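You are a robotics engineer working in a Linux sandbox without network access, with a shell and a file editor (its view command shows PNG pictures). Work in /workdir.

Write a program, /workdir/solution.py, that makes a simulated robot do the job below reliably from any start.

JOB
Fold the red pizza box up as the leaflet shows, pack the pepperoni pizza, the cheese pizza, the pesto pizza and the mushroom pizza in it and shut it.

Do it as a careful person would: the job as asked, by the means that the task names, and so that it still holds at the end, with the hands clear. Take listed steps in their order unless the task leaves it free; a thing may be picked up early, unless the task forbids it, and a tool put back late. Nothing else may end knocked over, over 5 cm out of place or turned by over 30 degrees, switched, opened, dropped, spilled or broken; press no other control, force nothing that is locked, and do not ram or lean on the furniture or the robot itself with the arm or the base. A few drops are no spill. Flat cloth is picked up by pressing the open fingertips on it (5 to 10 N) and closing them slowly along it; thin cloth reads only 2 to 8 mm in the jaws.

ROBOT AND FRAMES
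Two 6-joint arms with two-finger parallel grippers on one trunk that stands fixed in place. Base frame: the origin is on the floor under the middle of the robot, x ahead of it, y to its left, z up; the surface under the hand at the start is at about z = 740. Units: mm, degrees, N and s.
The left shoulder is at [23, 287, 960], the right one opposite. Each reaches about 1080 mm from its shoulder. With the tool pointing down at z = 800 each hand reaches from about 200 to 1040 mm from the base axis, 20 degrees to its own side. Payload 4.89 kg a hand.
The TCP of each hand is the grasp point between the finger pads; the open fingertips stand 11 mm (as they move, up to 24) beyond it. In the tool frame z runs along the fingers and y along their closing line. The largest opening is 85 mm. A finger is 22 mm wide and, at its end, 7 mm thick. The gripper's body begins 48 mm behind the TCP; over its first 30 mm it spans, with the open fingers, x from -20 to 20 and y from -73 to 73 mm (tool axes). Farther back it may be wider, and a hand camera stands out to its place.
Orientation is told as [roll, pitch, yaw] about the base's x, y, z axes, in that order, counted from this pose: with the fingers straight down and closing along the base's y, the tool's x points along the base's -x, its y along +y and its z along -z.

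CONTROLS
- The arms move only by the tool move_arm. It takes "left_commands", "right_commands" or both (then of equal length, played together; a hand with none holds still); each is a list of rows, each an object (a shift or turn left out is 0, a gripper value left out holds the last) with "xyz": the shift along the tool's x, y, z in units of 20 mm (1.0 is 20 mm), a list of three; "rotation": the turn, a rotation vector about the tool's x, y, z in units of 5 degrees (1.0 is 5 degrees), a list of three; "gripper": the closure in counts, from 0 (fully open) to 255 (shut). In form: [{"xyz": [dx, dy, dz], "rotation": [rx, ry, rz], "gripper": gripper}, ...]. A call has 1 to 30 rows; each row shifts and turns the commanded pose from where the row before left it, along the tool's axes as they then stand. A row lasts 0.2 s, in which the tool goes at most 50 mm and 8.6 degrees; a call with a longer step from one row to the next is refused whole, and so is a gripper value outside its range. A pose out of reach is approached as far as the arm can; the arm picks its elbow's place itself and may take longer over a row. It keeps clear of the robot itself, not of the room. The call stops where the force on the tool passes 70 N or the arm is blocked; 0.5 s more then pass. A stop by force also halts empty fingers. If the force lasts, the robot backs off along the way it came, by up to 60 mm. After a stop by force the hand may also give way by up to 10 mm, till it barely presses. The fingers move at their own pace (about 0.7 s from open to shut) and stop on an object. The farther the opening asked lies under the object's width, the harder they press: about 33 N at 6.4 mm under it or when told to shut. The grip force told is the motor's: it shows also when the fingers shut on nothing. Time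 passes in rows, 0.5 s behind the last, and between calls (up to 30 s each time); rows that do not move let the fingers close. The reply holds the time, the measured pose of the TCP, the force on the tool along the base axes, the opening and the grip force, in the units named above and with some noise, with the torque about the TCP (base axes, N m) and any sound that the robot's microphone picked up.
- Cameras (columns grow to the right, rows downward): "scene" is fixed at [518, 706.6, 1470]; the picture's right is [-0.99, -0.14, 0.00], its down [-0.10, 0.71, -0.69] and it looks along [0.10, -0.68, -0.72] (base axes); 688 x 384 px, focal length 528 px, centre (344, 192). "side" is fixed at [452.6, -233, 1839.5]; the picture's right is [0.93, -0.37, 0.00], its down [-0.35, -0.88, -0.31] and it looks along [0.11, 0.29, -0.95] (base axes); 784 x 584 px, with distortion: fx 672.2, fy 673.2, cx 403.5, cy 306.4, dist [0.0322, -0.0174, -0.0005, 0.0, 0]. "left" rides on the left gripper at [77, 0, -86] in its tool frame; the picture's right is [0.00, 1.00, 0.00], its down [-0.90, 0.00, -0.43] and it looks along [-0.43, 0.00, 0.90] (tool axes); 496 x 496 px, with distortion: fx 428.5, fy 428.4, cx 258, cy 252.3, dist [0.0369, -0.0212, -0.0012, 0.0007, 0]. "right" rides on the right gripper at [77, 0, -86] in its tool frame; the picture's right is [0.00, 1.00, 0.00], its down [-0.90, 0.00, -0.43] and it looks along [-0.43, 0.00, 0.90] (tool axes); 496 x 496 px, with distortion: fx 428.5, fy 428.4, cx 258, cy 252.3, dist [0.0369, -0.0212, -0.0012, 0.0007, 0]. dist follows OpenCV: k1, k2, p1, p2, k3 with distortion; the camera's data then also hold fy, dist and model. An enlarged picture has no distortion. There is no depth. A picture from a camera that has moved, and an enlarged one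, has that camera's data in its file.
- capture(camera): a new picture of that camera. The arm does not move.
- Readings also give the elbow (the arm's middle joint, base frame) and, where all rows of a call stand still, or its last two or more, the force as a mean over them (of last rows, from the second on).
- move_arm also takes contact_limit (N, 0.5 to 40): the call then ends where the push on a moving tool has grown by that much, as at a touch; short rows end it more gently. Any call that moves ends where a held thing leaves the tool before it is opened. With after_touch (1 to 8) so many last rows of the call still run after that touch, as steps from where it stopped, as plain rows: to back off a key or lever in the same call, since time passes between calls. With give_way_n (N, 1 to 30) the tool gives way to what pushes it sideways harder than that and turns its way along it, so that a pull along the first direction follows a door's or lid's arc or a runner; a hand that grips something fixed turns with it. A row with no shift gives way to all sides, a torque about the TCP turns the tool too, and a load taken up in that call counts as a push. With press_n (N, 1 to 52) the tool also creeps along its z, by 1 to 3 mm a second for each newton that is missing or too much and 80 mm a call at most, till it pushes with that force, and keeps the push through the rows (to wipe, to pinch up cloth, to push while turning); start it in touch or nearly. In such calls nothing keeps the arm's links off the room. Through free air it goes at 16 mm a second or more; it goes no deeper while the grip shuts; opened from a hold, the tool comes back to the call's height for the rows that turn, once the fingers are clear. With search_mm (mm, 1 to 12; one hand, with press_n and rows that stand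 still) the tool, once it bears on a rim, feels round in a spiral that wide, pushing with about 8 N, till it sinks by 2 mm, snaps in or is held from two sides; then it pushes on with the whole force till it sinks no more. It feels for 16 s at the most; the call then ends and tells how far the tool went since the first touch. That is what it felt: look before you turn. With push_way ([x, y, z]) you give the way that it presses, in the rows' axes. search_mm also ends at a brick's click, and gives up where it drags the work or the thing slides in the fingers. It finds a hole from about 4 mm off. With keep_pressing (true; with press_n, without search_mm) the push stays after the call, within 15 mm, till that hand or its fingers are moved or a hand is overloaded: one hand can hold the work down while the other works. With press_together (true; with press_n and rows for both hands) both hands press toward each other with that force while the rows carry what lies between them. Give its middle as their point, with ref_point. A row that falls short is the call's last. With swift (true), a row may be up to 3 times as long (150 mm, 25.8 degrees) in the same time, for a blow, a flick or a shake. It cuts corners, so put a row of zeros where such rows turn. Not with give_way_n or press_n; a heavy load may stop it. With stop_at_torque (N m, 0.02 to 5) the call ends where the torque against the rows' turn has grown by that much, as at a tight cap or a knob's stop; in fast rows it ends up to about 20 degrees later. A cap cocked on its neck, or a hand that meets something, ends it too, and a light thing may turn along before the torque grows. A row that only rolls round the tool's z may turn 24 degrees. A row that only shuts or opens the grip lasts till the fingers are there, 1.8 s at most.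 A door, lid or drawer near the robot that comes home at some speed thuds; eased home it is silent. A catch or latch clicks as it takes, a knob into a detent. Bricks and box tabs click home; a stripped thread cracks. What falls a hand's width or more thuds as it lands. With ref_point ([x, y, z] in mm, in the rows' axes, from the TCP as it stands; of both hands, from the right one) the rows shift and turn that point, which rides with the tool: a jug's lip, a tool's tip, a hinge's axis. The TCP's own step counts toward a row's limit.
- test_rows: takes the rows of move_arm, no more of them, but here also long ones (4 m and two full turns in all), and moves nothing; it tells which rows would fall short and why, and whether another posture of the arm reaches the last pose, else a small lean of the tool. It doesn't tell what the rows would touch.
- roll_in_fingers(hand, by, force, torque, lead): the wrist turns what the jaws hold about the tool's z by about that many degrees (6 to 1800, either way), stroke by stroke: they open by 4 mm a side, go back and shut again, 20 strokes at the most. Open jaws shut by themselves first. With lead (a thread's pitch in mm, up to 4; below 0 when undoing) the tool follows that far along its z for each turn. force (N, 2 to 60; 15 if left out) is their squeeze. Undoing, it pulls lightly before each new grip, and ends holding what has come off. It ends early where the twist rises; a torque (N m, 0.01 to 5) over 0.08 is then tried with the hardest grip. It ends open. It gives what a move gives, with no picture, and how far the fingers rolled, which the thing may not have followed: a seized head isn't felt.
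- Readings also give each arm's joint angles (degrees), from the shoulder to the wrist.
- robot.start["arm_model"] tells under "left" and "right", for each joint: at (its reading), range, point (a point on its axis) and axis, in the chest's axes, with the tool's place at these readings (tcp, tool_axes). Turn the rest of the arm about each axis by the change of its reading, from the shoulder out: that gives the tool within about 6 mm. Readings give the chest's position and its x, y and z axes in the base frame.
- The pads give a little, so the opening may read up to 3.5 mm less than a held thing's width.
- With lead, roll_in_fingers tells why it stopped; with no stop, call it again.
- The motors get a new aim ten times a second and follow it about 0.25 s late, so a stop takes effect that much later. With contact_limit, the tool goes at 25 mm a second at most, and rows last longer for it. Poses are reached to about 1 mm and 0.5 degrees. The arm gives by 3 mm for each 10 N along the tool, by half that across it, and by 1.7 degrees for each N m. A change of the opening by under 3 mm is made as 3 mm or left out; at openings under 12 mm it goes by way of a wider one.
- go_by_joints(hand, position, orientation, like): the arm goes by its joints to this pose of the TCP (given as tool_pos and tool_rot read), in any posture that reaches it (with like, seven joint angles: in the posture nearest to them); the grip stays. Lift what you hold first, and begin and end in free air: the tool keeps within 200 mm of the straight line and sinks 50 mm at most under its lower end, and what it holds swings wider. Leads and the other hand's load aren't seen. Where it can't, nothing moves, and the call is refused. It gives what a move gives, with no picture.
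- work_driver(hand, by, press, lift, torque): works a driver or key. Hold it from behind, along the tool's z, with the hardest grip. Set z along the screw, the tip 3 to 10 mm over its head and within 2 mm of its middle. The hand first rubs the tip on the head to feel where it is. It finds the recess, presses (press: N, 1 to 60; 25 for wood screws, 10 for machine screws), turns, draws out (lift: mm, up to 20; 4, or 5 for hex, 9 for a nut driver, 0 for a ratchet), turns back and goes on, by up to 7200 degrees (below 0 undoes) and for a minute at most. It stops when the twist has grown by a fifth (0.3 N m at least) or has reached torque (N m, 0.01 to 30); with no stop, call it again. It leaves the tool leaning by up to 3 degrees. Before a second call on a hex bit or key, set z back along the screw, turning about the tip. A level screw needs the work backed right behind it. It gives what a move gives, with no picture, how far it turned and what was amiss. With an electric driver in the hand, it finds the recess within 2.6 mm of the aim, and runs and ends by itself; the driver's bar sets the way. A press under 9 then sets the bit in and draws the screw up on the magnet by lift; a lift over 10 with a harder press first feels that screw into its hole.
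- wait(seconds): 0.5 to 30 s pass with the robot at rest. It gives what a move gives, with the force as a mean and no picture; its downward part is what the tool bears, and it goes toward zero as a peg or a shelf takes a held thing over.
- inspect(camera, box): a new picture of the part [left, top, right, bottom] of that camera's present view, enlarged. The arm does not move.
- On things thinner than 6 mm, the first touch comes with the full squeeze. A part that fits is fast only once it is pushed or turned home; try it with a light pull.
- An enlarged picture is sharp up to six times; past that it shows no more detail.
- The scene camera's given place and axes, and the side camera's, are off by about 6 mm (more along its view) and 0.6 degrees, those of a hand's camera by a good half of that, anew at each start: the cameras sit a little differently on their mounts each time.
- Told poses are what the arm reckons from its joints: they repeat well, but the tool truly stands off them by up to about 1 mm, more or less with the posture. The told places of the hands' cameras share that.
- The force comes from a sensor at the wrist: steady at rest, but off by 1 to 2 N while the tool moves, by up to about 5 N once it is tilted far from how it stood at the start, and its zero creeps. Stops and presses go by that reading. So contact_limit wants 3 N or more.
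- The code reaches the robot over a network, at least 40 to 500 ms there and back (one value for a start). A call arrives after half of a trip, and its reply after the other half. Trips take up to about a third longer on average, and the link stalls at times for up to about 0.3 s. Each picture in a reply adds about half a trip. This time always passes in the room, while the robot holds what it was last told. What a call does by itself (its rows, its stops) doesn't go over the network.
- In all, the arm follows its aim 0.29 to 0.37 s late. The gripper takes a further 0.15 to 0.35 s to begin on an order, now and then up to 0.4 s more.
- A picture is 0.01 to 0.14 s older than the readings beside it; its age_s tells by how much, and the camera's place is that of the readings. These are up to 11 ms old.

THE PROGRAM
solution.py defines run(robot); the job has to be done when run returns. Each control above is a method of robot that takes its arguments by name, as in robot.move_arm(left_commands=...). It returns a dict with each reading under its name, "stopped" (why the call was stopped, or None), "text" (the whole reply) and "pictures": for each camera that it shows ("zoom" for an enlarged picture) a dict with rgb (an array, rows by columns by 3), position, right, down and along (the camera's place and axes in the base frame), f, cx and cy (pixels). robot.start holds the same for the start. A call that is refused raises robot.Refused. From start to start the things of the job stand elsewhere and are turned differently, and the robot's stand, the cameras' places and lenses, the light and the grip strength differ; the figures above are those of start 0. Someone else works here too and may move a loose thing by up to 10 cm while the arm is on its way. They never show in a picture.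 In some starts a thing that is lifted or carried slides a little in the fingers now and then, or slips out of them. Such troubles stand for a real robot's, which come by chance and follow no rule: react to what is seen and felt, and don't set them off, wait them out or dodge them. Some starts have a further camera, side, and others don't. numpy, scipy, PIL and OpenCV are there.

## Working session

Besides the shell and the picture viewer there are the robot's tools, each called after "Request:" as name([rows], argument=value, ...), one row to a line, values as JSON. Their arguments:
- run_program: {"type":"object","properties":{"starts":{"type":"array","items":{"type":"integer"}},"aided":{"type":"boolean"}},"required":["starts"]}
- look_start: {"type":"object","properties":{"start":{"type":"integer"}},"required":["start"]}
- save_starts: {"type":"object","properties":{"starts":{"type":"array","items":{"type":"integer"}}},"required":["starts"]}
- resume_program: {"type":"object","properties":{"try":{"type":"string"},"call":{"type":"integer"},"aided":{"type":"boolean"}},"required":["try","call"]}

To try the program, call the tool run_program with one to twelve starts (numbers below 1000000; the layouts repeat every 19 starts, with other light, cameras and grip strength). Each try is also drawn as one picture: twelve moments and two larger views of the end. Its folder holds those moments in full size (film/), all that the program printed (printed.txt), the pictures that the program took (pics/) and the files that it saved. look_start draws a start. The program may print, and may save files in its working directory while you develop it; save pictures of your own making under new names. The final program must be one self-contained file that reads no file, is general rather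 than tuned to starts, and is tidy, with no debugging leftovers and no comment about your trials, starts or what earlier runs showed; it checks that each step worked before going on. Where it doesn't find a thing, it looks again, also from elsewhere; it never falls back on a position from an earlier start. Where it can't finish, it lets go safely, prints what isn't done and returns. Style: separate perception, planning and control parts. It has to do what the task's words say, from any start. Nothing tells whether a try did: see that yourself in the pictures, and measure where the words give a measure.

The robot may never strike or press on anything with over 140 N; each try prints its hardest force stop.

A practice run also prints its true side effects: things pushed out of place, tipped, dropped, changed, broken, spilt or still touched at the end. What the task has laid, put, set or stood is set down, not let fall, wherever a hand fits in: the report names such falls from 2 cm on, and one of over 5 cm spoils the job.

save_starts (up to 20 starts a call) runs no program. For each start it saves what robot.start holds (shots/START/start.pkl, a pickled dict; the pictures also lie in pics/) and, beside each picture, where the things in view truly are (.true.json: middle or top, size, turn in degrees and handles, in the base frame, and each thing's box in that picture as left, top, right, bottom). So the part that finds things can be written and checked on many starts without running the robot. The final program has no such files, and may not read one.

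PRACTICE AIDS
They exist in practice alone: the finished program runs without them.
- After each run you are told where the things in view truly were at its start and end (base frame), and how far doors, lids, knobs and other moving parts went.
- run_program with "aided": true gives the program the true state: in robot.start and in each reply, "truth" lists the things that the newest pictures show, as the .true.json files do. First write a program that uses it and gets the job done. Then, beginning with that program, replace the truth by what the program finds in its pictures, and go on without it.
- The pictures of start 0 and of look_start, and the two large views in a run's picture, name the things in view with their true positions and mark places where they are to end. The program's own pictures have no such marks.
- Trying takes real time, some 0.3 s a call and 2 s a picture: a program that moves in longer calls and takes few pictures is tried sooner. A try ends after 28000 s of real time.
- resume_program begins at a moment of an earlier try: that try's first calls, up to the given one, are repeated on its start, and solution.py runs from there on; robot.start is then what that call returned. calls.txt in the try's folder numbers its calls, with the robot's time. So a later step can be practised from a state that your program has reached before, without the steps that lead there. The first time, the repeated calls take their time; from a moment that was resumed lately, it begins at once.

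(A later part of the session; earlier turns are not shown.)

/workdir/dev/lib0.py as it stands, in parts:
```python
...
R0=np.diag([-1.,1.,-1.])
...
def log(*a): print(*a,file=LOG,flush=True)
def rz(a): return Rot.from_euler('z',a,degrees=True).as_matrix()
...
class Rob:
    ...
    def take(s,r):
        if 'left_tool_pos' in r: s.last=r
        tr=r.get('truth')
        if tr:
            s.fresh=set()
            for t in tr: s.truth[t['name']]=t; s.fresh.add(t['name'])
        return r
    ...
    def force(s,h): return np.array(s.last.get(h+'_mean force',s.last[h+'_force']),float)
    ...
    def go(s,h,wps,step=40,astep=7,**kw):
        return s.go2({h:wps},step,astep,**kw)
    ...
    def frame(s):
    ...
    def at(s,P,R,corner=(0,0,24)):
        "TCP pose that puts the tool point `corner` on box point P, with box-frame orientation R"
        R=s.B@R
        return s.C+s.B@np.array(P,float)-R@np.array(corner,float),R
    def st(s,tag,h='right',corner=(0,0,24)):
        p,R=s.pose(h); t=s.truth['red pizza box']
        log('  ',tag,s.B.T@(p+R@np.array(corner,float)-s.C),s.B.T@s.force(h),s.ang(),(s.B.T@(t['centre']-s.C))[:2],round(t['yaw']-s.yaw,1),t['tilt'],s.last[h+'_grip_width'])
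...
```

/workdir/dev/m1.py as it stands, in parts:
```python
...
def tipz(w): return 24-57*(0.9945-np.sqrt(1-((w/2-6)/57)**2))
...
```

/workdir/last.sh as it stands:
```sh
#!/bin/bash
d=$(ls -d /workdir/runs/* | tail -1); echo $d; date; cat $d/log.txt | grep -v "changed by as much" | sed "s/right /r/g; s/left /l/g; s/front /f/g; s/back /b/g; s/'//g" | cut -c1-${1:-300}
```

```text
truly, at the start (base frame, mm): red pizza box middle [462.0, -62.0, 741.0], turned -90.0 degrees; pepperoni pizza middle [421.0, -425.0, 753.0], turned -59.0 degrees; red pizza box inside top [464.0, -62.0, 743.0], turned -90.0 degrees; cheese pizza middle [466.0, -500.0, 753.0], turned -19.0 degrees; pesto pizza middle [496.0, -379.0, 753.0], turned 21.0 degrees; mushroom pizza middle [542.0, -454.0, 753.0], turned 61.0 degrees; red pizza box left side middle [463.0, 40.0, 741.0], turned to 0.0 degrees (shut 90.0, open 0.0); red pizza box back wall middle [569.0, -63.0, 741.0], turned to -0.0 degrees (shut 90.0, open 0.0); red pizza box front wall middle [355.0, -62.0, 741.0], turned to -0.0 degrees (shut 90.0, open 0.0); red pizza box left back ear middle [569.0, 39.0, 741.0], turned to 0.0 degrees (shut 90.0, open 0.0); red pizza box right side middle [462.0, -165.0, 741.0], turned to 0.0 degrees (shut 90.0, open 0.0); red pizza box left front ear middle [354.0, 40.0, 741.0], turned to -0.0 degrees (shut 90.0, open 0.0); red pizza box wall top middle [331.0, -62.0, 741.0], turned to -0.0 degrees (shut 90.0, open 0.0); red pizza box right back ear middle [568.0, -165.0, 741.0], turned to 0.0 degrees (shut 90.0, open 0.0); red pizza box inner wall middle [308.0, -62.0, 741.0], turned to -0.0 degrees (shut 90.0, open 0.0); red pizza box right front ear middle [353.0, -164.0, 741.0], turned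 to -0.0 degrees (shut 90.0, open 0.0)
truly, at the end (base frame, mm): red pizza box middle [462.0, -62.0, 741.0], turned -90.0 degrees; pepperoni pizza middle [421.0, -425.0, 753.0], turned -59.0 degrees; red pizza box inside top [464.0, -62.0, 743.0], turned -90.0 degrees; cheese pizza middle [466.0, -500.0, 753.0], turned -19.0 degrees; pesto pizza middle [496.0, -379.0, 753.0], turned 21.0 degrees; mushroom pizza middle [542.0, -454.0, 753.0], turned 61.0 degrees; pizza project tray middle [481.0, -440.0, 748.0], turned -59.0 degrees; red pizza box right back ear middle [568.0, -165.0, 741.0], turned to 0.0 degrees (shut 90.0, open 0.0); red pizza box right side middle [462.0, -165.0, 741.0], turned to 0.0 degrees (shut 90.0, open 0.0); red pizza box right lid wing middle [674.0, -156.0, 741.0], turned to 0.0 degrees (shut 90.0, open 0.0); red pizza box right front ear middle [353.0, -164.0, 741.0], turned to -0.0 degrees (shut 90.0, open 0.0); red pizza box back wall middle [569.0, -63.0, 741.0], turned to -0.0 degrees (shut 90.0, open 0.0); red pizza box lid middle [671.0, -63.0, 741.0], turned to 0.0 degrees (shut 90.0, open 0.0); red pizza box front wall middle [355.0, -62.0, 741.0], turned to -0.0 degrees (shut 90.0, open 0.0)
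truly, parts that move: red pizza box left side turns from 90 (shut) to 0 (open) degrees: 0 at the start, 0 to 0 on the way, 0 at the end; red pizza box back wall turns from 90 (shut) to 0 (open) degrees: -0 at the start, -0 to -0 on the way, -0 at the end; red pizza box front wall turns from 90 (shut) to 0 (open) degrees: -0 at the start, -0 to -0 on the way, -0 at the end; red pizza box left back ear turns from 90 (shut) to 0 (open) degrees: 0 at the start, 0 to 0 on the way, 0 at the end; red pizza box right side turns from 90 (shut) to 0 (open) degrees: 0 at the start, 0 to 0 on the way, 0 at the end; red pizza box left front ear turns from 90 (shut) to 0 (open) degrees: -0 at the start, -0 to -0 on the way, -0 at the end; red pizza box wall top turns from 90 (shut) to 0 (open) degrees: -0 at the start, -0 to -0 on the way, -0 at the end; red pizza box right back ear turns from 90 (shut) to 0 (open) degrees: 0 at the start, 0 to 0 on the way, 0 at the end

start 9: the program ran to its end; ended at 40 s after 26 calls; force stops 0; side effects: none; picture: runs/043_start9/film.png
truly, at the start (base frame, mm): red pizza box middle [433.0, 140.0, 741.0], turned -92.0 degrees; pepperoni pizza middle [539.0, -317.0, 753.0], turned 83.0 degrees; red pizza box inside top [435.0, 140.0, 743.0], turned -92.0 degrees; cheese pizza middle [550.0, -229.0, 753.0], turned 123.0 degrees; pesto pizza middle [452.0, -306.0, 753.0], turned 163.0 degrees; mushroom pizza middle [463.0, -218.0, 753.0], turned -157.0 degrees; red pizza box lid middle [642.0, 133.0, 741.0], turned to 0.0 degrees (shut 90.0, open 0.0); red pizza box left lid wing middle [648.0, 225.0, 741.0], turned to 0.0 degrees (shut 90.0, open 0.0); red pizza box lid flap middle [739.0, 129.0, 741.0],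 turned to 0.0 degrees (shut 90.0, open 0.0); red pizza box right lid wing middle [641.0, 40.0, 741.0], turned to 0.0 degrees (shut 90.0, open 0.0); red pizza box back wall middle [540.0, 136.0, 741.0], turned to -0.0 degrees (shut 90.0, open 0.0); red pizza box left back ear middle [543.0, 238.0, 741.0], turned to 0.0 degrees (shut 90.0, open 0.0); red pizza box right back ear middle [536.0, 34.0, 741.0], turned to 0.0 degrees (shut 90.0, open 0.0); pizza project tray middle [501.0, -268.0, 748.0], turned 83.0 degrees; pizza box leaflet middle [897.0, -28.0, 873.0], turned -101.0 degrees; red pizza box left side middle [436.0, 242.0, 741.0], turned to 0.0 degrees (shut 90.0, open 0.0)
truly, at the end (base frame, mm): red pizza box middle [433.0, 140.0, 741.0], turned -92.0 degrees; pepperoni pizza middle [539.0, -317.0, 753.0], turned 83.0 degrees; red pizza box inside top [435.0, 140.0, 743.0], turned -92.0 degrees; cheese pizza middle [550.0, -229.0, 753.0], turned 123.0 degrees; pesto pizza middle [452.0, -306.0, 753.0], turned 163.0 degrees; mushroom pizza middle [463.0, -218.0, 753.0], turned -157.0 degrees; pizza project tray middle [501.0, -268.0, 748.0], turned 83.0 degrees; red pizza box right side middle [429.0, 38.0, 741.0], turned to 0.0 degrees (shut 90.0, open 0.0); red pizza box right back ear middle [536.0, 34.0, 741.0], turned to 0.0 degrees (shut 90.0, open 0.0); red pizza box right front ear middle [320.0, 42.0, 741.0], turned to -0.0 degrees (shut 90.0, open 0.0); red pizza box right lid wing middle [641.0, 40.0, 741.0], turned to 0.0 degrees (shut 90.0, open 0.0); red pizza box back wall middle [540.0, 136.0, 741.0], turned to -0.0 degrees (shut 90.0, open 0.0); red pizza box front wall middle [326.0, 144.0, 741.0], turned to -0.0 degrees (shut 90.0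, open 0.0); red pizza box lid middle [642.0, 133.0, 741.0], turned to 0.0 degrees (shut 90.0, open 0.0); red pizza box wall top middle [302.0, 145.0, 741.0], turned to -0.0 degrees (shut 90.0, open 0.0); red pizza box left side middle [436.0, 242.0, 741.0], turned to 0.0 degrees (shut 90.0, open 0.0)
truly, parts that move: red pizza box lid turns from 90 (shut) to 0 (open) degrees: 0 at the start, 0 to 0 on the way, 0 at the end; red pizza box left lid wing turns from 90 (shut) to 0 (open) degrees: 0 at the start, 0 to 0 on the way, 0 at the end; red pizza box lid flap turns from 90 (shut) to 0 (open) degrees: 0 at the start, 0 to 0 on the way, 0 at the end; red pizza box right lid wing turns from 90 (shut) to 0 (open) degrees: 0 at the start, 0 to 0 on the way, 0 at the end; red pizza box back wall turns from 90 (shut) to 0 (open) degrees: -0 at the start, -0 to -0 on the way, -0 at the end; red pizza box left back ear turns from 90 (shut) to 0 (open) degrees: 0 at the start, 0 to 0 on the way, 0 at the end; red pizza box right back ear turns from 90 (shut) to 0 (open) degrees: 0 at the start, 0 to 0 on the way, 0 at the end; red pizza box left side turns from 90 (shut) to 0 (open) degrees: 0 at the start, 0 to 0 on the way, 0 at the end
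```

```bash
cd /workdir; cat > dev/data.py <<'EOF'
import pickle,glob,numpy as np,sys
sys.path.insert(0,'/workdir')
import types
def load(i,run='043'):
    return pickle.load(open(f'/workdir/runs/{run}_start{i}/data.pkl','rb'))
EOF
cat > /tmp/m.py <<'EOF'
import sys; sys.path.insert(0,'/workdir/dev')
from data import *
import cv2
rows=[]
for i in (0,4,7):
    d=load(i)
    ims=[cv2.resize(v['pic']['rgb'],(300,300),interpolation=cv2.INTER_AREA) for v in d['views'] if v['cam']!='scene']
    rows.append(np.hstack(ims[:6])); rows.append(np.hstack(ims[6:12]))
cv2.imwrite('/workdir/pics/m.png',np.vstack(rows)[...,::-1])
print(d['views'][0]['pic'].keys(), d['start'].keys(), d['start']['pictures'].keys())
EOF
python3 /tmp/m.py; nproc; free -g
```

```text
dict_keys(['position', 'right', 'down', 'along', 'f', 'cx', 'cy', 'fy', 'dist', 'model', 'age_s', 'rgb']) dict_keys(['stopped', 'text', 't', 'left_tool_pos', 'left_tool_rot', 'left_force', 'left_torque', 'left_grip_width', 'left_grasp_force', 'left_joint angles', 'left_elbow', 'right_tool_pos', 'right_tool_rot', 'right_force', 'right_torque', 'right_grip_width', 'right_grasp_force', 'right_joint angles', 'right_elbow', 'chest position', 'chest axes', 'truth', 'pictures', 'arm_model']) dict_keys(['scene', 'right', 'left', 'side'])
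2
               total        used        free      shared  buff/cache   available
Mem:               3           0           3           0           0           3
Swap:              0           0           0
```

View /workdir/pics/m.png

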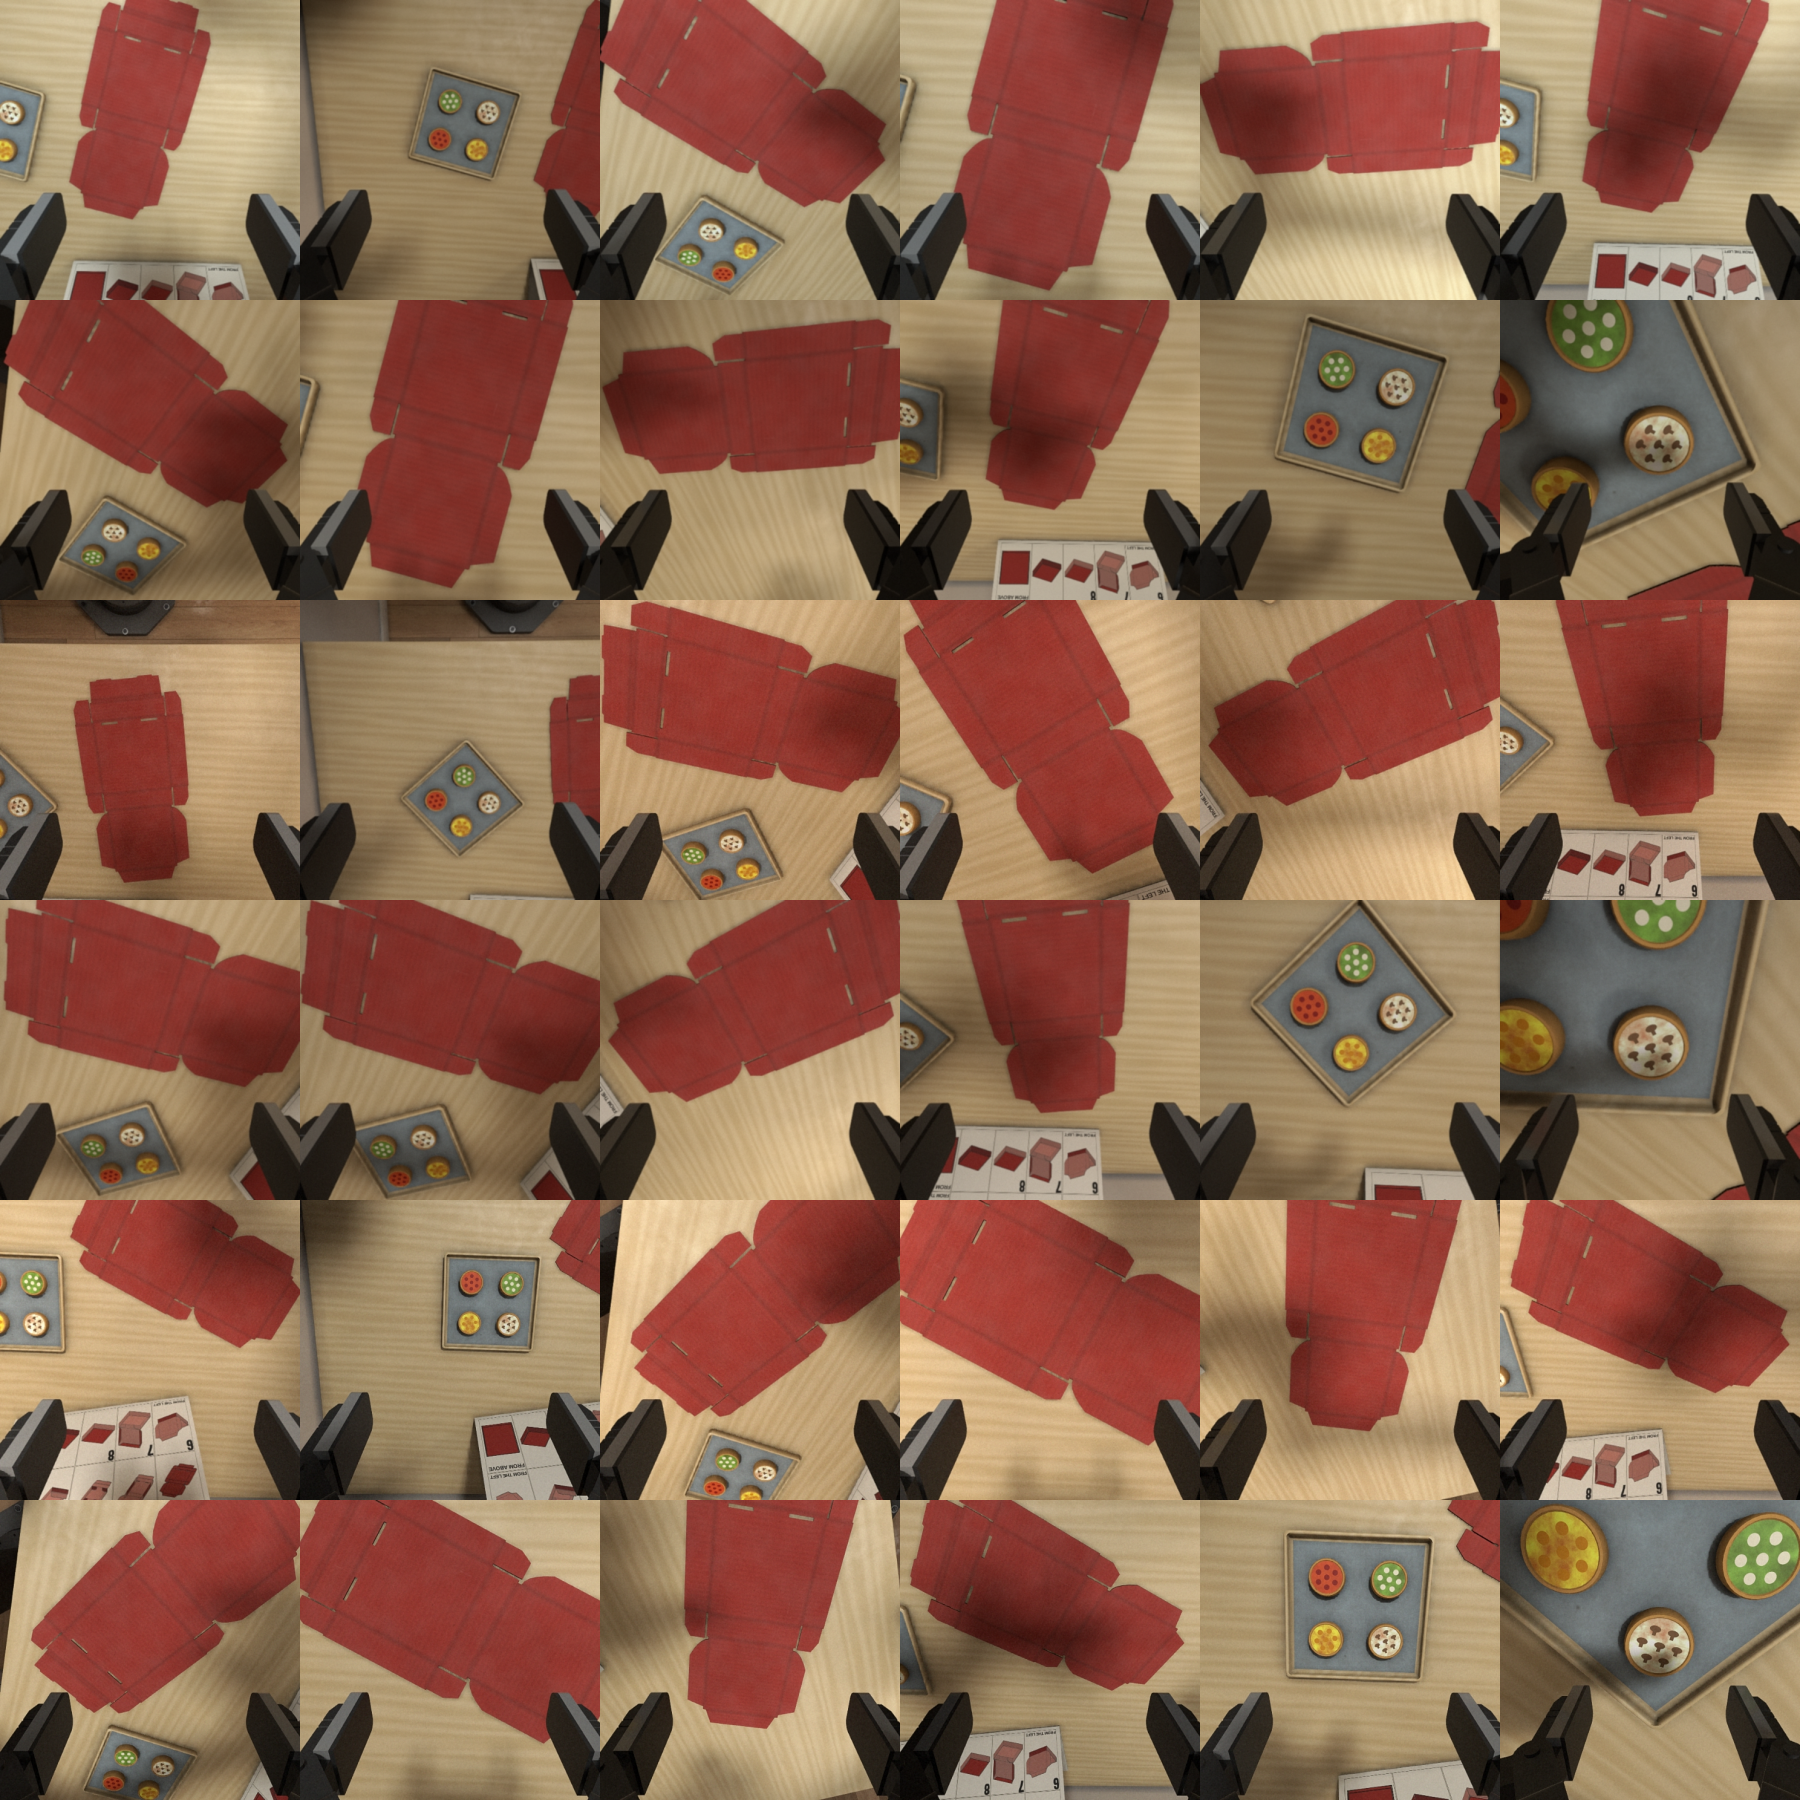

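```bash
cd /workdir; cat > /tmp/c.py <<'EOF'
import sys; sys.path.insert(0,'/workdir/dev')
from data import *
import cv2
np.set_printoptions(precision=2,suppress=True,linewidth=200)
def proj(p,P):
    d=np.array(P,float)-p['position']; z=d@p['along']
    return p['cx']+p['f']*(d@p['right'])/z, p['cy']+p.get('fy',p['f'])*(d@p['down'])/z
for i in range(10):
    d=load(i)
    for v in d['views'][:2]:
        im=v['pic']['rgb'].astype(float); R,G,B=im.transpose(2,0,1)
        red=(R-G)/(R+G+1)>0.33; br=im.sum(2)>200
        w=np.median(im[~red&br],0); r=np.median(im[red&br],0) if (red&br).sum()>100 else np.ones(3)
        print(i,v['cam'],w,w/w[1],r,r/r[1],'| after wb',r/r[1]/(w/w[1]))
print([ (t['name'],{k:v for k,v in t.items() if k!='name'}) for t in d['views'][0]['truth'][:3]])
EOF
python3 /tmp/c.py
```

```text
0 left [184. 168. 133.] [1.1  1.   0.79] [151.  64.  58.] [2.36 1.   0.91] | after wb [2.15 1.   1.14]
0 right [147. 125.  92.] [1.18 1.   0.74] [120.  47.  40.] [2.55 1.   0.85] | after wb [2.17 1.   1.16]
1 left [152. 132.  99.] [1.15 1.   0.75] [128.  51.  44.] [2.51 1.   0.86] | after wb [2.18 1.   1.15]
1 right [131. 114.  85.] [1.15 1.   0.75] [118.  48.  41.] [2.46 1.   0.85] | after wb [2.14 1.   1.15]
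2 left [195. 172. 133.] [1.13 1.   0.77] [155.  64.  56.] [2.42 1.   0.88] | after wb [2.14 1.   1.13]
2 right [171. 154. 122.] [1.11 1.   0.79] [148.  62.  56.] [2.39 1.   0.9 ] | after wb [2.15 1.   1.14]
3 left [164. 149. 119.] [1.1 1.  0.8] [130.  55.  51.] [2.36 1.   0.93] | after wb [2.15 1.   1.16]
3 right [143. 125.  97.] [1.14 1.   0.78] [118.  48.  43.] [2.46 1.   0.9 ] | after wb [2.15 1.   1.15]
4 left [173. 143. 103.] [1.21 1.   0.72] [136.  51.  42.] [2.67 1.   0.82] | after wb [2.2  1.   1.14]
4 right [151. 127.  94.] [1.19 1.   0.74] [127.  49.  42.] [2.59 1.   0.86] | after wb [2.18 1.   1.16]
5 left [192. 169. 128.] [1.14 1.   0.76] [156.  62.  54.] [2.52 1.   0.87] | after wb [2.21 1.   1.15]
5 right [167. 142. 109.] [1.18 1.   0.77] [146.  58.  52.] [2.52 1.   0.9 ] | after wb [2.14 1.   1.17]
6 left [192. 158. 114.] [1.22 1.   0.72] [159.  61.  51.] [2.61 1.   0.84] | after wb [2.14 1.   1.16]
6 right [160. 135.  99.] [1.19 1.   0.73] [133.  52.  43.] [2.56 1.   0.83] | after wb [2.16 1.   1.13]
7 left [192. 164. 124.] [1.17 1.   0.76] [152.  59.  50.] [2.58 1.   0.85] | after wb [2.2  1.   1.12]
7 right [163. 142. 108.] [1.15 1.   0.76] [144.  59.  52.] [2.44 1.   0.88] | after wb [2.13 1.   1.16]
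8 left [195. 171. 134.] [1.14 1.   0.78] [142.  56.  49.] [2.54 1.   0.88] | after wb [2.22 1.   1.12]
8 right [151. 131.  96.] [1.15 1.   0.73] [131.  52.  44.] [2.52 1.   0.85] | after wb [2.19 1.   1.15]
9 left [157. 139. 111.] [1.13 1.   0.8 ] [132.  53.  49.] [2.49 1.   0.92] | after wb [2.21 1.   1.16]
9 right [134. 116.  92.] [1.16 1.   0.79] [123.  49.  44.] [2.51 1.   0.9 ] | after wb [2.17 1.   1.13]
[('red pizza box', {'centre': [433.0, 140.0, 741.0], 'size': [163.0, 173.0, 3.0], 'yaw': -92.0, 'tilt': 0, 'foot_top_z': [740.0, 743.0]}), ('pepperoni pizza', {'centre': [539.0, -317.0, 753.0], 'size': [52.0, 52.0, 16.0], 'yaw': 83.0, 'tilt': 0, 'foot_top_z': [745.0, 761.0]}), ('red pizza box inside', {'top': [435.0, 140.0, 743.0], 'size': [136.0, 136.0], 'yaw': -92.0})]
```

```bash
cd /workdir; for i in 1 2 3; do echo "== e$i"; head -c 1300 dev/e$i.py; done; ls runs | head -50 | tr '\n' ' '; for r in runs/00[2-4]*; do echo $r; head -c 900 $r/log.txt $r/printed.txt 2>/dev/null; done
```

```text
== e1
def run(robot):
    b=Rob(robot)
    box=b.truth['red pizza box']; C=np.array(box['centre']); C[2]=740; B=rz(box['yaw'])
    W=lambda x,y,z: C+B@np.array([x,y,z],float)
    def st(tag,h='right'): log(tag,B.T@(b.pose(h)[0]-C),B.T@b.force(h),b.ang(),b.truth['red pizza box']['centre'])
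    yaw=box['yaw']+90
    RL=rz(yaw)@R0
    r=b.go('left',[(W(-60,0,60),RL,255),(W(-60,0,30),RL,255)])
    r=b.go('left',[(None,None)]*3,press_n=15,keep_pressing=True)
    RR=rz(yaw)@R0
    r=b.go('right',[(W(136,0,160),RR,255),(W(136,0,30),RR,255)]); st('above')
    r=b.go('right',[(W(136,0,24.5),RR),(None,None),(None,None)]); st('down')
    for x in [132,130,129,128,127,126]:
        r=b.go('right',[(W(x,0,24.5),RR),(None,None),(None,None)]); st(x)
    b.zoom('scene',W(120,0,20),120,'z1')
    for a in [5,10,15,20,30,45,60,75,90]:
        c,s_=cs(a); L=41.5-3.5*max(0,1-a/20)
        x=81.5+L*c+7; z=min(L*s_,25)+24.5
        r=b.go('right',[(W(x,0,z),RR),(None,None),(None,None)]); st(('arc',a))
        if a in(20,90): b.zoom('scene',W(120,0,20),120,'z%d'%a)
    r=b.go('right',[(W(140,0,50),RR),(None,None),(None,None)],step=10); st('released')
    b.take(robot.wait(seconds=5)); st('5s')
    b.take(robot.wait(seconds=20)); st('25s')
    b.zoom('scene',W(120,0,20),120,'zend')
== e2
import pickle
def run(robot):
    b=Rob(robot)
    c=b.cams['scene']; P=c['position']+650*c['along']+60*c['down']
    out={}
    def shot(name,half,off):
        p,R=b.pose('left'); Q=p+R[:,2]*off
        d=Q-c['position']; z=d@c['along']
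        u=c['cx']+c['f']*(d@c['right'])/z; v=c['cy']+c['f']*(d@c['down'])/z; k=c['f']*half/z
        r=robot.inspect(camera='scene',box=[max(0,int(u-k*688/384)),max(0,int(v-k)),min(688,int(u+k*688/384)),min(384,int(v+k))])
        out[name]=(r['pictures']['zoom'],p,R,b.last['left_grip_width'])
    z=c['down']; x=c['right']; y=np.cross(z,x)
    R=np.column_stack([x,y,z])
    b.go('left',[(P,R,255)]); b.take(robot.wait(seconds=1)); log(b.last['text'])
    shot('w_far',150,-100); shot('w_near',40,-5)
    R2=R@rz(90)
    b.go('left',[(P,R2,255)]); b.take(robot.wait(seconds=1))
    shot('c_far',150,-100); shot('c_near',40,-5)
    b.go('left',[(P,R2,128)]); b.take(robot.wait(seconds=1))
    shot('h_near',70,-35)
    b.go('left',[(P,R2,0)]); b.take(robot.wait(seconds=1))
    shot('o_near',70,-35)
    for g in [0,30,60,90,120,150,180,200,210,220,230,240,250,255]:
        b.go('left',[(None,None,g)]); b.take(robot.wait(seconds=.5)); log(g,b.last['left_grip_width'],b.last['left_grasp_force'])
    pickle.dump(out,open('grip.pkl','wb'))
== e3
def run(robot):
    b=Rob(robot)
    box=b.truth['red pizza box']; C=np.array(box['centre']); C[2]=740; B=rz(box['yaw'])
    W=lambda x,y,z: C+B@np.array([x,y,z],float)
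    yaw=box['yaw']+90
    RL=rz(yaw)@R0
    r=b.go('left',[(W(-60,0,60),RL,255),(W(-60,0,30),RL,255)])
    r=b.go('left',[(None,None)]*5,press_n=30,keep_pressing=True)
    H=[(None,None)]*2
    first=True
    for name,R,corner,g in [('narrow',B@rz(180)@R0,(-11,0,24),255),('narrow tilt10',B@ry(10)@rz(180)@R0,(-11,0,24),255),('back',B@rz(90)@R0,(0,5.8,24),255),('back tilt8',B@ry(8)@rz(90)@R0,(0,5.8,24),255),('back tilt-10',B@ry(-10)@rz(90)@R0,(0,5.8,24),255),('inner',B@rz(90)@R0,(0,-20,22),135)]:
        off=R@np.array(corner,float); log(name,B.T@off)
        P=lambda x,z: W(x,0,z)-off
        def st(tag,h='right'): log('  ',tag,B.T@(b.pose(h)[0]+off-C),B.T@b.force(h),b.ang())
        if name=='inner':
            # other finger would land on the flap: lean so that it stays higher
            R=B@ry(10)@rz(90)@R0; off=R@np.array(corner,float)
        b.go('right',[(P(127,100 if first else 30),R,g),(P(127,10),R,g)]); 
        if first: b.cap('side','s')
        first=False
        b.go('right',[(P(127,-3),R)],contact_limit=3); st('touch')
        z0=(B.T@(b.pose('right')[0]+off-C))[2]
        for x in [124,122,121,12002_start0 003_start0 004_start0 005_start0 006_start0 007_start0 008_start0 009_start0 010_start0 011_start0 012_start0 013_start0 014_start0 015_start0 016_start0 017_start0 018_start0 019_start3 020_start3 021_start3 022_start3 023_start3 024_start3 025_start3 026_start3 027_start3 028_start3 029_start3 030_start3 031_start3 032_start3 033_start3 034_start3 035_start3 036_start3 037_start3 038_start3 039_start3 040_start3 041_start3 042_start3 043_start0 043_start1 043_start2 043_start3 043_start4 043_start5 043_start6 043_start7 043_start8 runs/002_start0
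==> runs/002_start0/printed.txt <==
a (585, 784, 3) 1.79 times; it has an f, cx and cy of its own
b (585, 784, 3) 4.54 times; it has an f, cx and cy of its own
c (585, 784, 3) 4.20 times; it has an f, cx and cy of its own
d (585, 784, 3) 4.20 times; it has an f, cx and cy of its own
e (585, 784, 3) 4.20 times; it has an f, cx and cy of its own
f (585, 784, 3) 3.25 times; it has an f, cx and cy of its own
g (585, 784, 3) 3.25 times; it has an f, cx and cy of its own
runs/003_start0
==> runs/003_start0/printed.txt <==
<class 'list'> ['Refused', '__class__', '__delattr__', '__dict__', '__dir__', '__doc__', '__eq__', '__firstlineno__', '__format__', '__ge__', '__getattr__', '__getattribute__', '__getstate__', '__gt__', '__hash__', '__init__', '__init_subclass__', '__le__', '__lt__', '__module__', '__ne__', '__new__', '__reduce__', '__reduce_ex__', '__repr__', '__setattr__', '__sizeof__', '__static_attributes__', '__str__', '__subclasshook__', '__weakref__', '_answer', '_n', 'start']
t: 2.3
left_tool_pos: [506.1, 138.2, 799.4]
left_tool_rot: [0.1, -0.1, -14.7]
left_force: [0.3, -0.3, 0.8]
left_torque: [0.06, 0.03, -0.01]
left_grip_width: 0.0
left_grasp_force: 26.2
left_joint angles: [17.6, 23.4, 0.0, 118.6, 142.0, 90.1, 2.9]
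left_elbow: [219.0, 361.9, 1350.0]
right_tool_pos: [645.9, -403.1, 1052.7]
right_tool_rot: [0.0, 0.0, 0.0]
right_force: [-0.1, 0.0, 0.1]
right_torque: [0.0, -0.02, 0.0]
right_grip_wiruns/004_start0
==> runs/004_start0/log.txt <==
above [136.   -0.5  30.6] [-0.2  0.6  0.9] {} [496.0, 100.0, 741.0]
down [136.3  -0.3  24.7] [-1.3 -0.5  0.5] {} [496.0, 100.0, 741.0]
132 [132.7   0.6  25.1] [-0.8 -0.  -0.1] {} [496.0, 100.0, 741.0]
130 [130.3   0.3  25.2] [-0.3 -0.3  0.2] {} [496.0, 100.0, 741.0]
129 [129.5  -0.3  24.3] [-0.2 -0.3 -0.1] {} [496.0, 100.0, 741.0]
128 [128.5  -0.   24.3] [ 0.8 -0.6  0. ] {} [496.0, 100.0, 741.0]
127 [128.2  -0.   24.3] [ 3.  -1.4  0.1] {} [496.0, 100.0, 741.0]
126 [127.7   0.1  24.5] [ 5.6 -0.5  0.4] {} [496.0, 100.0, 741.0]
('arc', 5) [127.1  -0.5  27.5] [ 0.7  0.3 -0.4] {'right side': 1.0} [496.0, 100.0, 741.0]
('arc', 10) [128.1  -0.1  31.8] [-0.9 -0.7 -0. ] {'right side': 1.0} [496.0, 100.0, 741.0]
('arc', 15) [127.9   0.2  35.5] [-0.5  0.2  0.5] {'right side': 1.0} [496.0, 100.0, 741.0]
('arc', 20) [128.1  -0.1  38.6] [-0.3 -0.3 -0.2] {'right side': 1.0} [496.0, 100.0, 741.0]
('arc'
==> runs/004_start0/printed.txt <==
```

```bash
cd /workdir; cat > dev/e24.py <<'EOF'
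def run(robot):
    b=Rob(robot); b.frame()
    h='left'
    for name,pt,N in(('backwall',(0,107),10),('base',(0,40),10),('backwall',(0,107),4)):
        b.take(robot.capture(camera='side')); b.frame()
        R=rz(-90)@R0; k=(0,0,tipz(85))
        b.go(h,[(*b.at((*pt,120),R,k),0),b.at((*pt,10),R,k)]+H); F=b.force(h)
        b.go(h,[b.at((*pt,-5),R,k)],contact_limit=3)
        b.go(h,[(b.cmd[h][0]-[0,0,(N-2)*.58],None)]+H+H); log(name,b.force(h)-F)
        for d,a in(((-30,0,0),0),((0,0,0),-25),((0,30,0),25)):
            p,Q=b.cmd[h]
            r=b.go(h,[(p+d,rz(a)@Q)],step=5,astep=3); f=b.force(h)-F; t=r[h+'_torque']
            b.take(robot.capture(camera='side')); b.st((d,a),h,k); log('     ',f,t)
        b.go(h,[(b.cmd[h][0]+[0,0,150],None)])
EOF
cat dev/lib0.py dev/m1.py dev/e24.py > solution.py
```

```text
(no output)
```

Request:
run_program(starts=[3], aided=true)

```text
start 3: the program ran to its end; ended at 47 s after 33 calls; force stops 0; side effects: none; picture: runs/044_start3/film.png
truly, at the start (base frame, mm): red pizza box middle [708.0, 80.0, 741.0], turned -15.0 degrees; pepperoni pizza middle [803.0, -313.0, 753.0], turned 124.0 degrees; red pizza box inside top [709.0, 81.0, 743.0], turned -15.0 degrees; cheese pizza middle [755.0, -239.0, 753.0], turned 164.0 degrees; pesto pizza middle [730.0, -361.0, 753.0], turned -156.0 degrees; mushroom pizza middle [681.0, -288.0, 753.0], turned -116.0 degrees; red pizza box left side middle [609.0, 106.0, 741.0], turned to 0.0 degrees (shut 90.0, open 0.0); red pizza box left back ear middle [637.0, 209.0, 741.0], turned to 0.0 degrees (shut 90.0, open 0.0); red pizza box left front ear middle [582.0, 1.0, 741.0], turned to -0.0 degrees (shut 90.0, open 0.0); pizza project tray middle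 [742.0, -300.0, 748.0], turned 124.0 degrees; red pizza box back wall middle [736.0, 183.0, 741.0], turned to -0.0 degrees (shut 90.0, open 0.0); red pizza box front wall middle [681.0, -24.0, 741.0], turned to -0.0 degrees (shut 90.0, open 0.0); red pizza box left lid wing middle [673.0, 308.0, 741.0], turned to 0.0 degrees (shut 90.0, open 0.0); red pizza box wall top middle [674.0, -47.0, 741.0], turned to -0.0 degrees (shut 90.0, open 0.0); red pizza box inner wall middle [668.0, -70.0, 741.0], turned to 0.0 degrees (shut 90.0, open 0.0); red pizza box lid middle [762.0, 282.0, 741.0], turned to 0.0 degrees (shut 90.0, open 0.0)
truly, at the end (base frame, mm): red pizza box middle [689.0, 121.0, 742.0], turned 4.0 degrees; pepperoni pizza middle [803.0, -313.0, 753.0], turned 124.0 degrees; red pizza box inside top [689.0, 123.0, 743.0], turned 4.0 degrees; cheese pizza middle [755.0, -239.0, 753.0], turned 164.0 degrees; pesto pizza middle [730.0, -361.0, 753.0], turned -156.0 degrees; mushroom pizza middle [681.0, -288.0, 753.0], turned -116.0 degrees; red pizza box back wall middle [682.0, 228.0, 742.0], turned to -0.0 degrees (shut 90.0, open 0.0); red pizza box lid middle [675.0, 330.0, 741.0], turned to 0.0 degrees (shut 90.0, open 0.0); red pizza box left back ear middle [580.0, 220.0, 742.0], turned to 0.3 degrees (shut 90.0, open 0.0); red pizza box left lid wing middle [582.0, 326.0, 742.0], turned to 0.2 degrees (shut 90.0, open 0.0); red pizza box right back ear middle [783.0, 234.0, 742.0], turned to 0.3 degrees (shut 90.0, open 0.0); red pizza box right lid wing middle [767.0, 339.0, 742.0], turned to 0.1 degrees (shut 90.0, open 0.0); red pizza box left side middle [587.0, 114.0, 742.0], turned to 0.3 degrees (shut 90.0, open 0.0); red pizza box right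 side middle [791.0, 128.0, 742.0], turned to 0.3 degrees (shut 90.0, open 0.0); red pizza box lid flap middle [668.0, 427.0, 741.0], turned to 0.0 degrees (shut 90.0, open 0.0); red pizza box front wall middle [696.0, 14.0, 742.0], turned to 0.2 degrees (shut 90.0, open 0.0)
truly, parts that move: red pizza box left side turns from 90 (shut) to 0 (open) degrees: 0 at the start, 0 to 0.3 on the way, 0.3 at the end; red pizza box left back ear turns from 90 (shut) to 0 (open) degrees: 0 at the start, 0 to 0.3 on the way, 0.3 at the end; red pizza box left front ear turns from 90 (shut) to 0 (open) degrees: -0 at the start, -0 to -0 on the way, -0 at the end; red pizza box back wall turns from 90 (shut) to 0 (open) degrees: -0 at the start, -0 to 0.1 on the way, -0 at the end; red pizza box front wall turns from 90 (shut) to 0 (open) degrees: -0 at the start, -0 to 0.2 on the way, 0.2 at the end; red pizza box left lid wing turns from 90 (shut) to 0 (open) degrees: 0 at the start, 0 to 0.2 on the way, 0.2 at the end; red pizza box wall top turns from 90 (shut) to 0 (open) degrees: -0 at the start, -0 to -0 on the way, 0 at the end; red pizza box inner wall turns from 90 (shut) to 0 (open) degrees: 0 at the start, 0 to 0 on the way, 0 at the end
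```

```bash
cd /workdir; ./last.sh
```

```text
/workdir/runs/044_start3
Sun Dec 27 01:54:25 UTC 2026
backwall [-3.2  1.1 10.7]
   ((-30, 0, 0), 0) [-27.1  99.7   1.3] [2.6 0.9 7.2] {} [-16.1  -6.1] 0.1 0 86.1
      [2.1 0.6 7. ] [0.0, -0.21, 0.03]
   ((0, 0, 0), -25) [-27.3  99.6   1.6] [1.5 0.7 8. ] {} [-19.7  -8.1] -0.9 0 86.1
      [1.  0.7 7.8] [-0.05, -0.04, 0.19]
   ((0, 30, 0), 25) [-35.8 127.1   0.5] [-0.4 -2.   6.9] {} [-0.  14.8] 11.1 0 86.7
      [-1.5 -1.4  6.7] [-0.04, 0.08, -0.05]
base [-3.   1.3 10.7]
   ((-30, 0, 0), 0) [-27.3  37.5   1.1] [ 3.6 -0.   7.2] {} [-20.7  -1.2] -0.6 0 86.1
      [ 3.  -0.3  7.1] [-0.03, -0.15, 0.03]
   ((0, 0, 0), -25) [-28.6  37.5   1.4] [1.1 0.6 8.6] {} [-21.7  -1.3] -0.6 0 86.4
      [0.5 0.5 8.5] [-0.03, -0.05, 0.23]
   ((0, 30, 0), 25) [-32.   65.6   0.9] [ 0.3 -3.9  8.2] {} [-18.9  14. ] 3.4 0 86.7
      [-0.6 -3.9  8.1] [0.06, -0.03, -0.1]
  # [stopped in row 3 (lhand): the held thing lthe tool; the commanded pose is now the measured one]
backwall [-0.6  0.   2.8]
   ((-30, 0, 0), 0) [-29.8 106.5   2.2] [1.4 0.2 2.3] {} [-13.2  -0.3] 0.7 0 85.3
      [ 0.8 -0.   2.2] [-0.07, 0.05, 0.03]
   ((0, 0, 0), -25) [-30.4 106.4   2.1] [1.5 0.2 2.9] {} [-13.2  -0.3] -0.3 0 85.3
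      [ 0.9 -0.   2.8] [0.04, 0.08, 0.03]
   ((0, 30, 0), 25) [-30.8 135.5   2.3] [-0.2 -1.4  3.6] {} [-5.3 11.8] 4.7 0 85.3
      [-0.8 -1.6  3.5] [-0.03, 0.0, -0.02]
```

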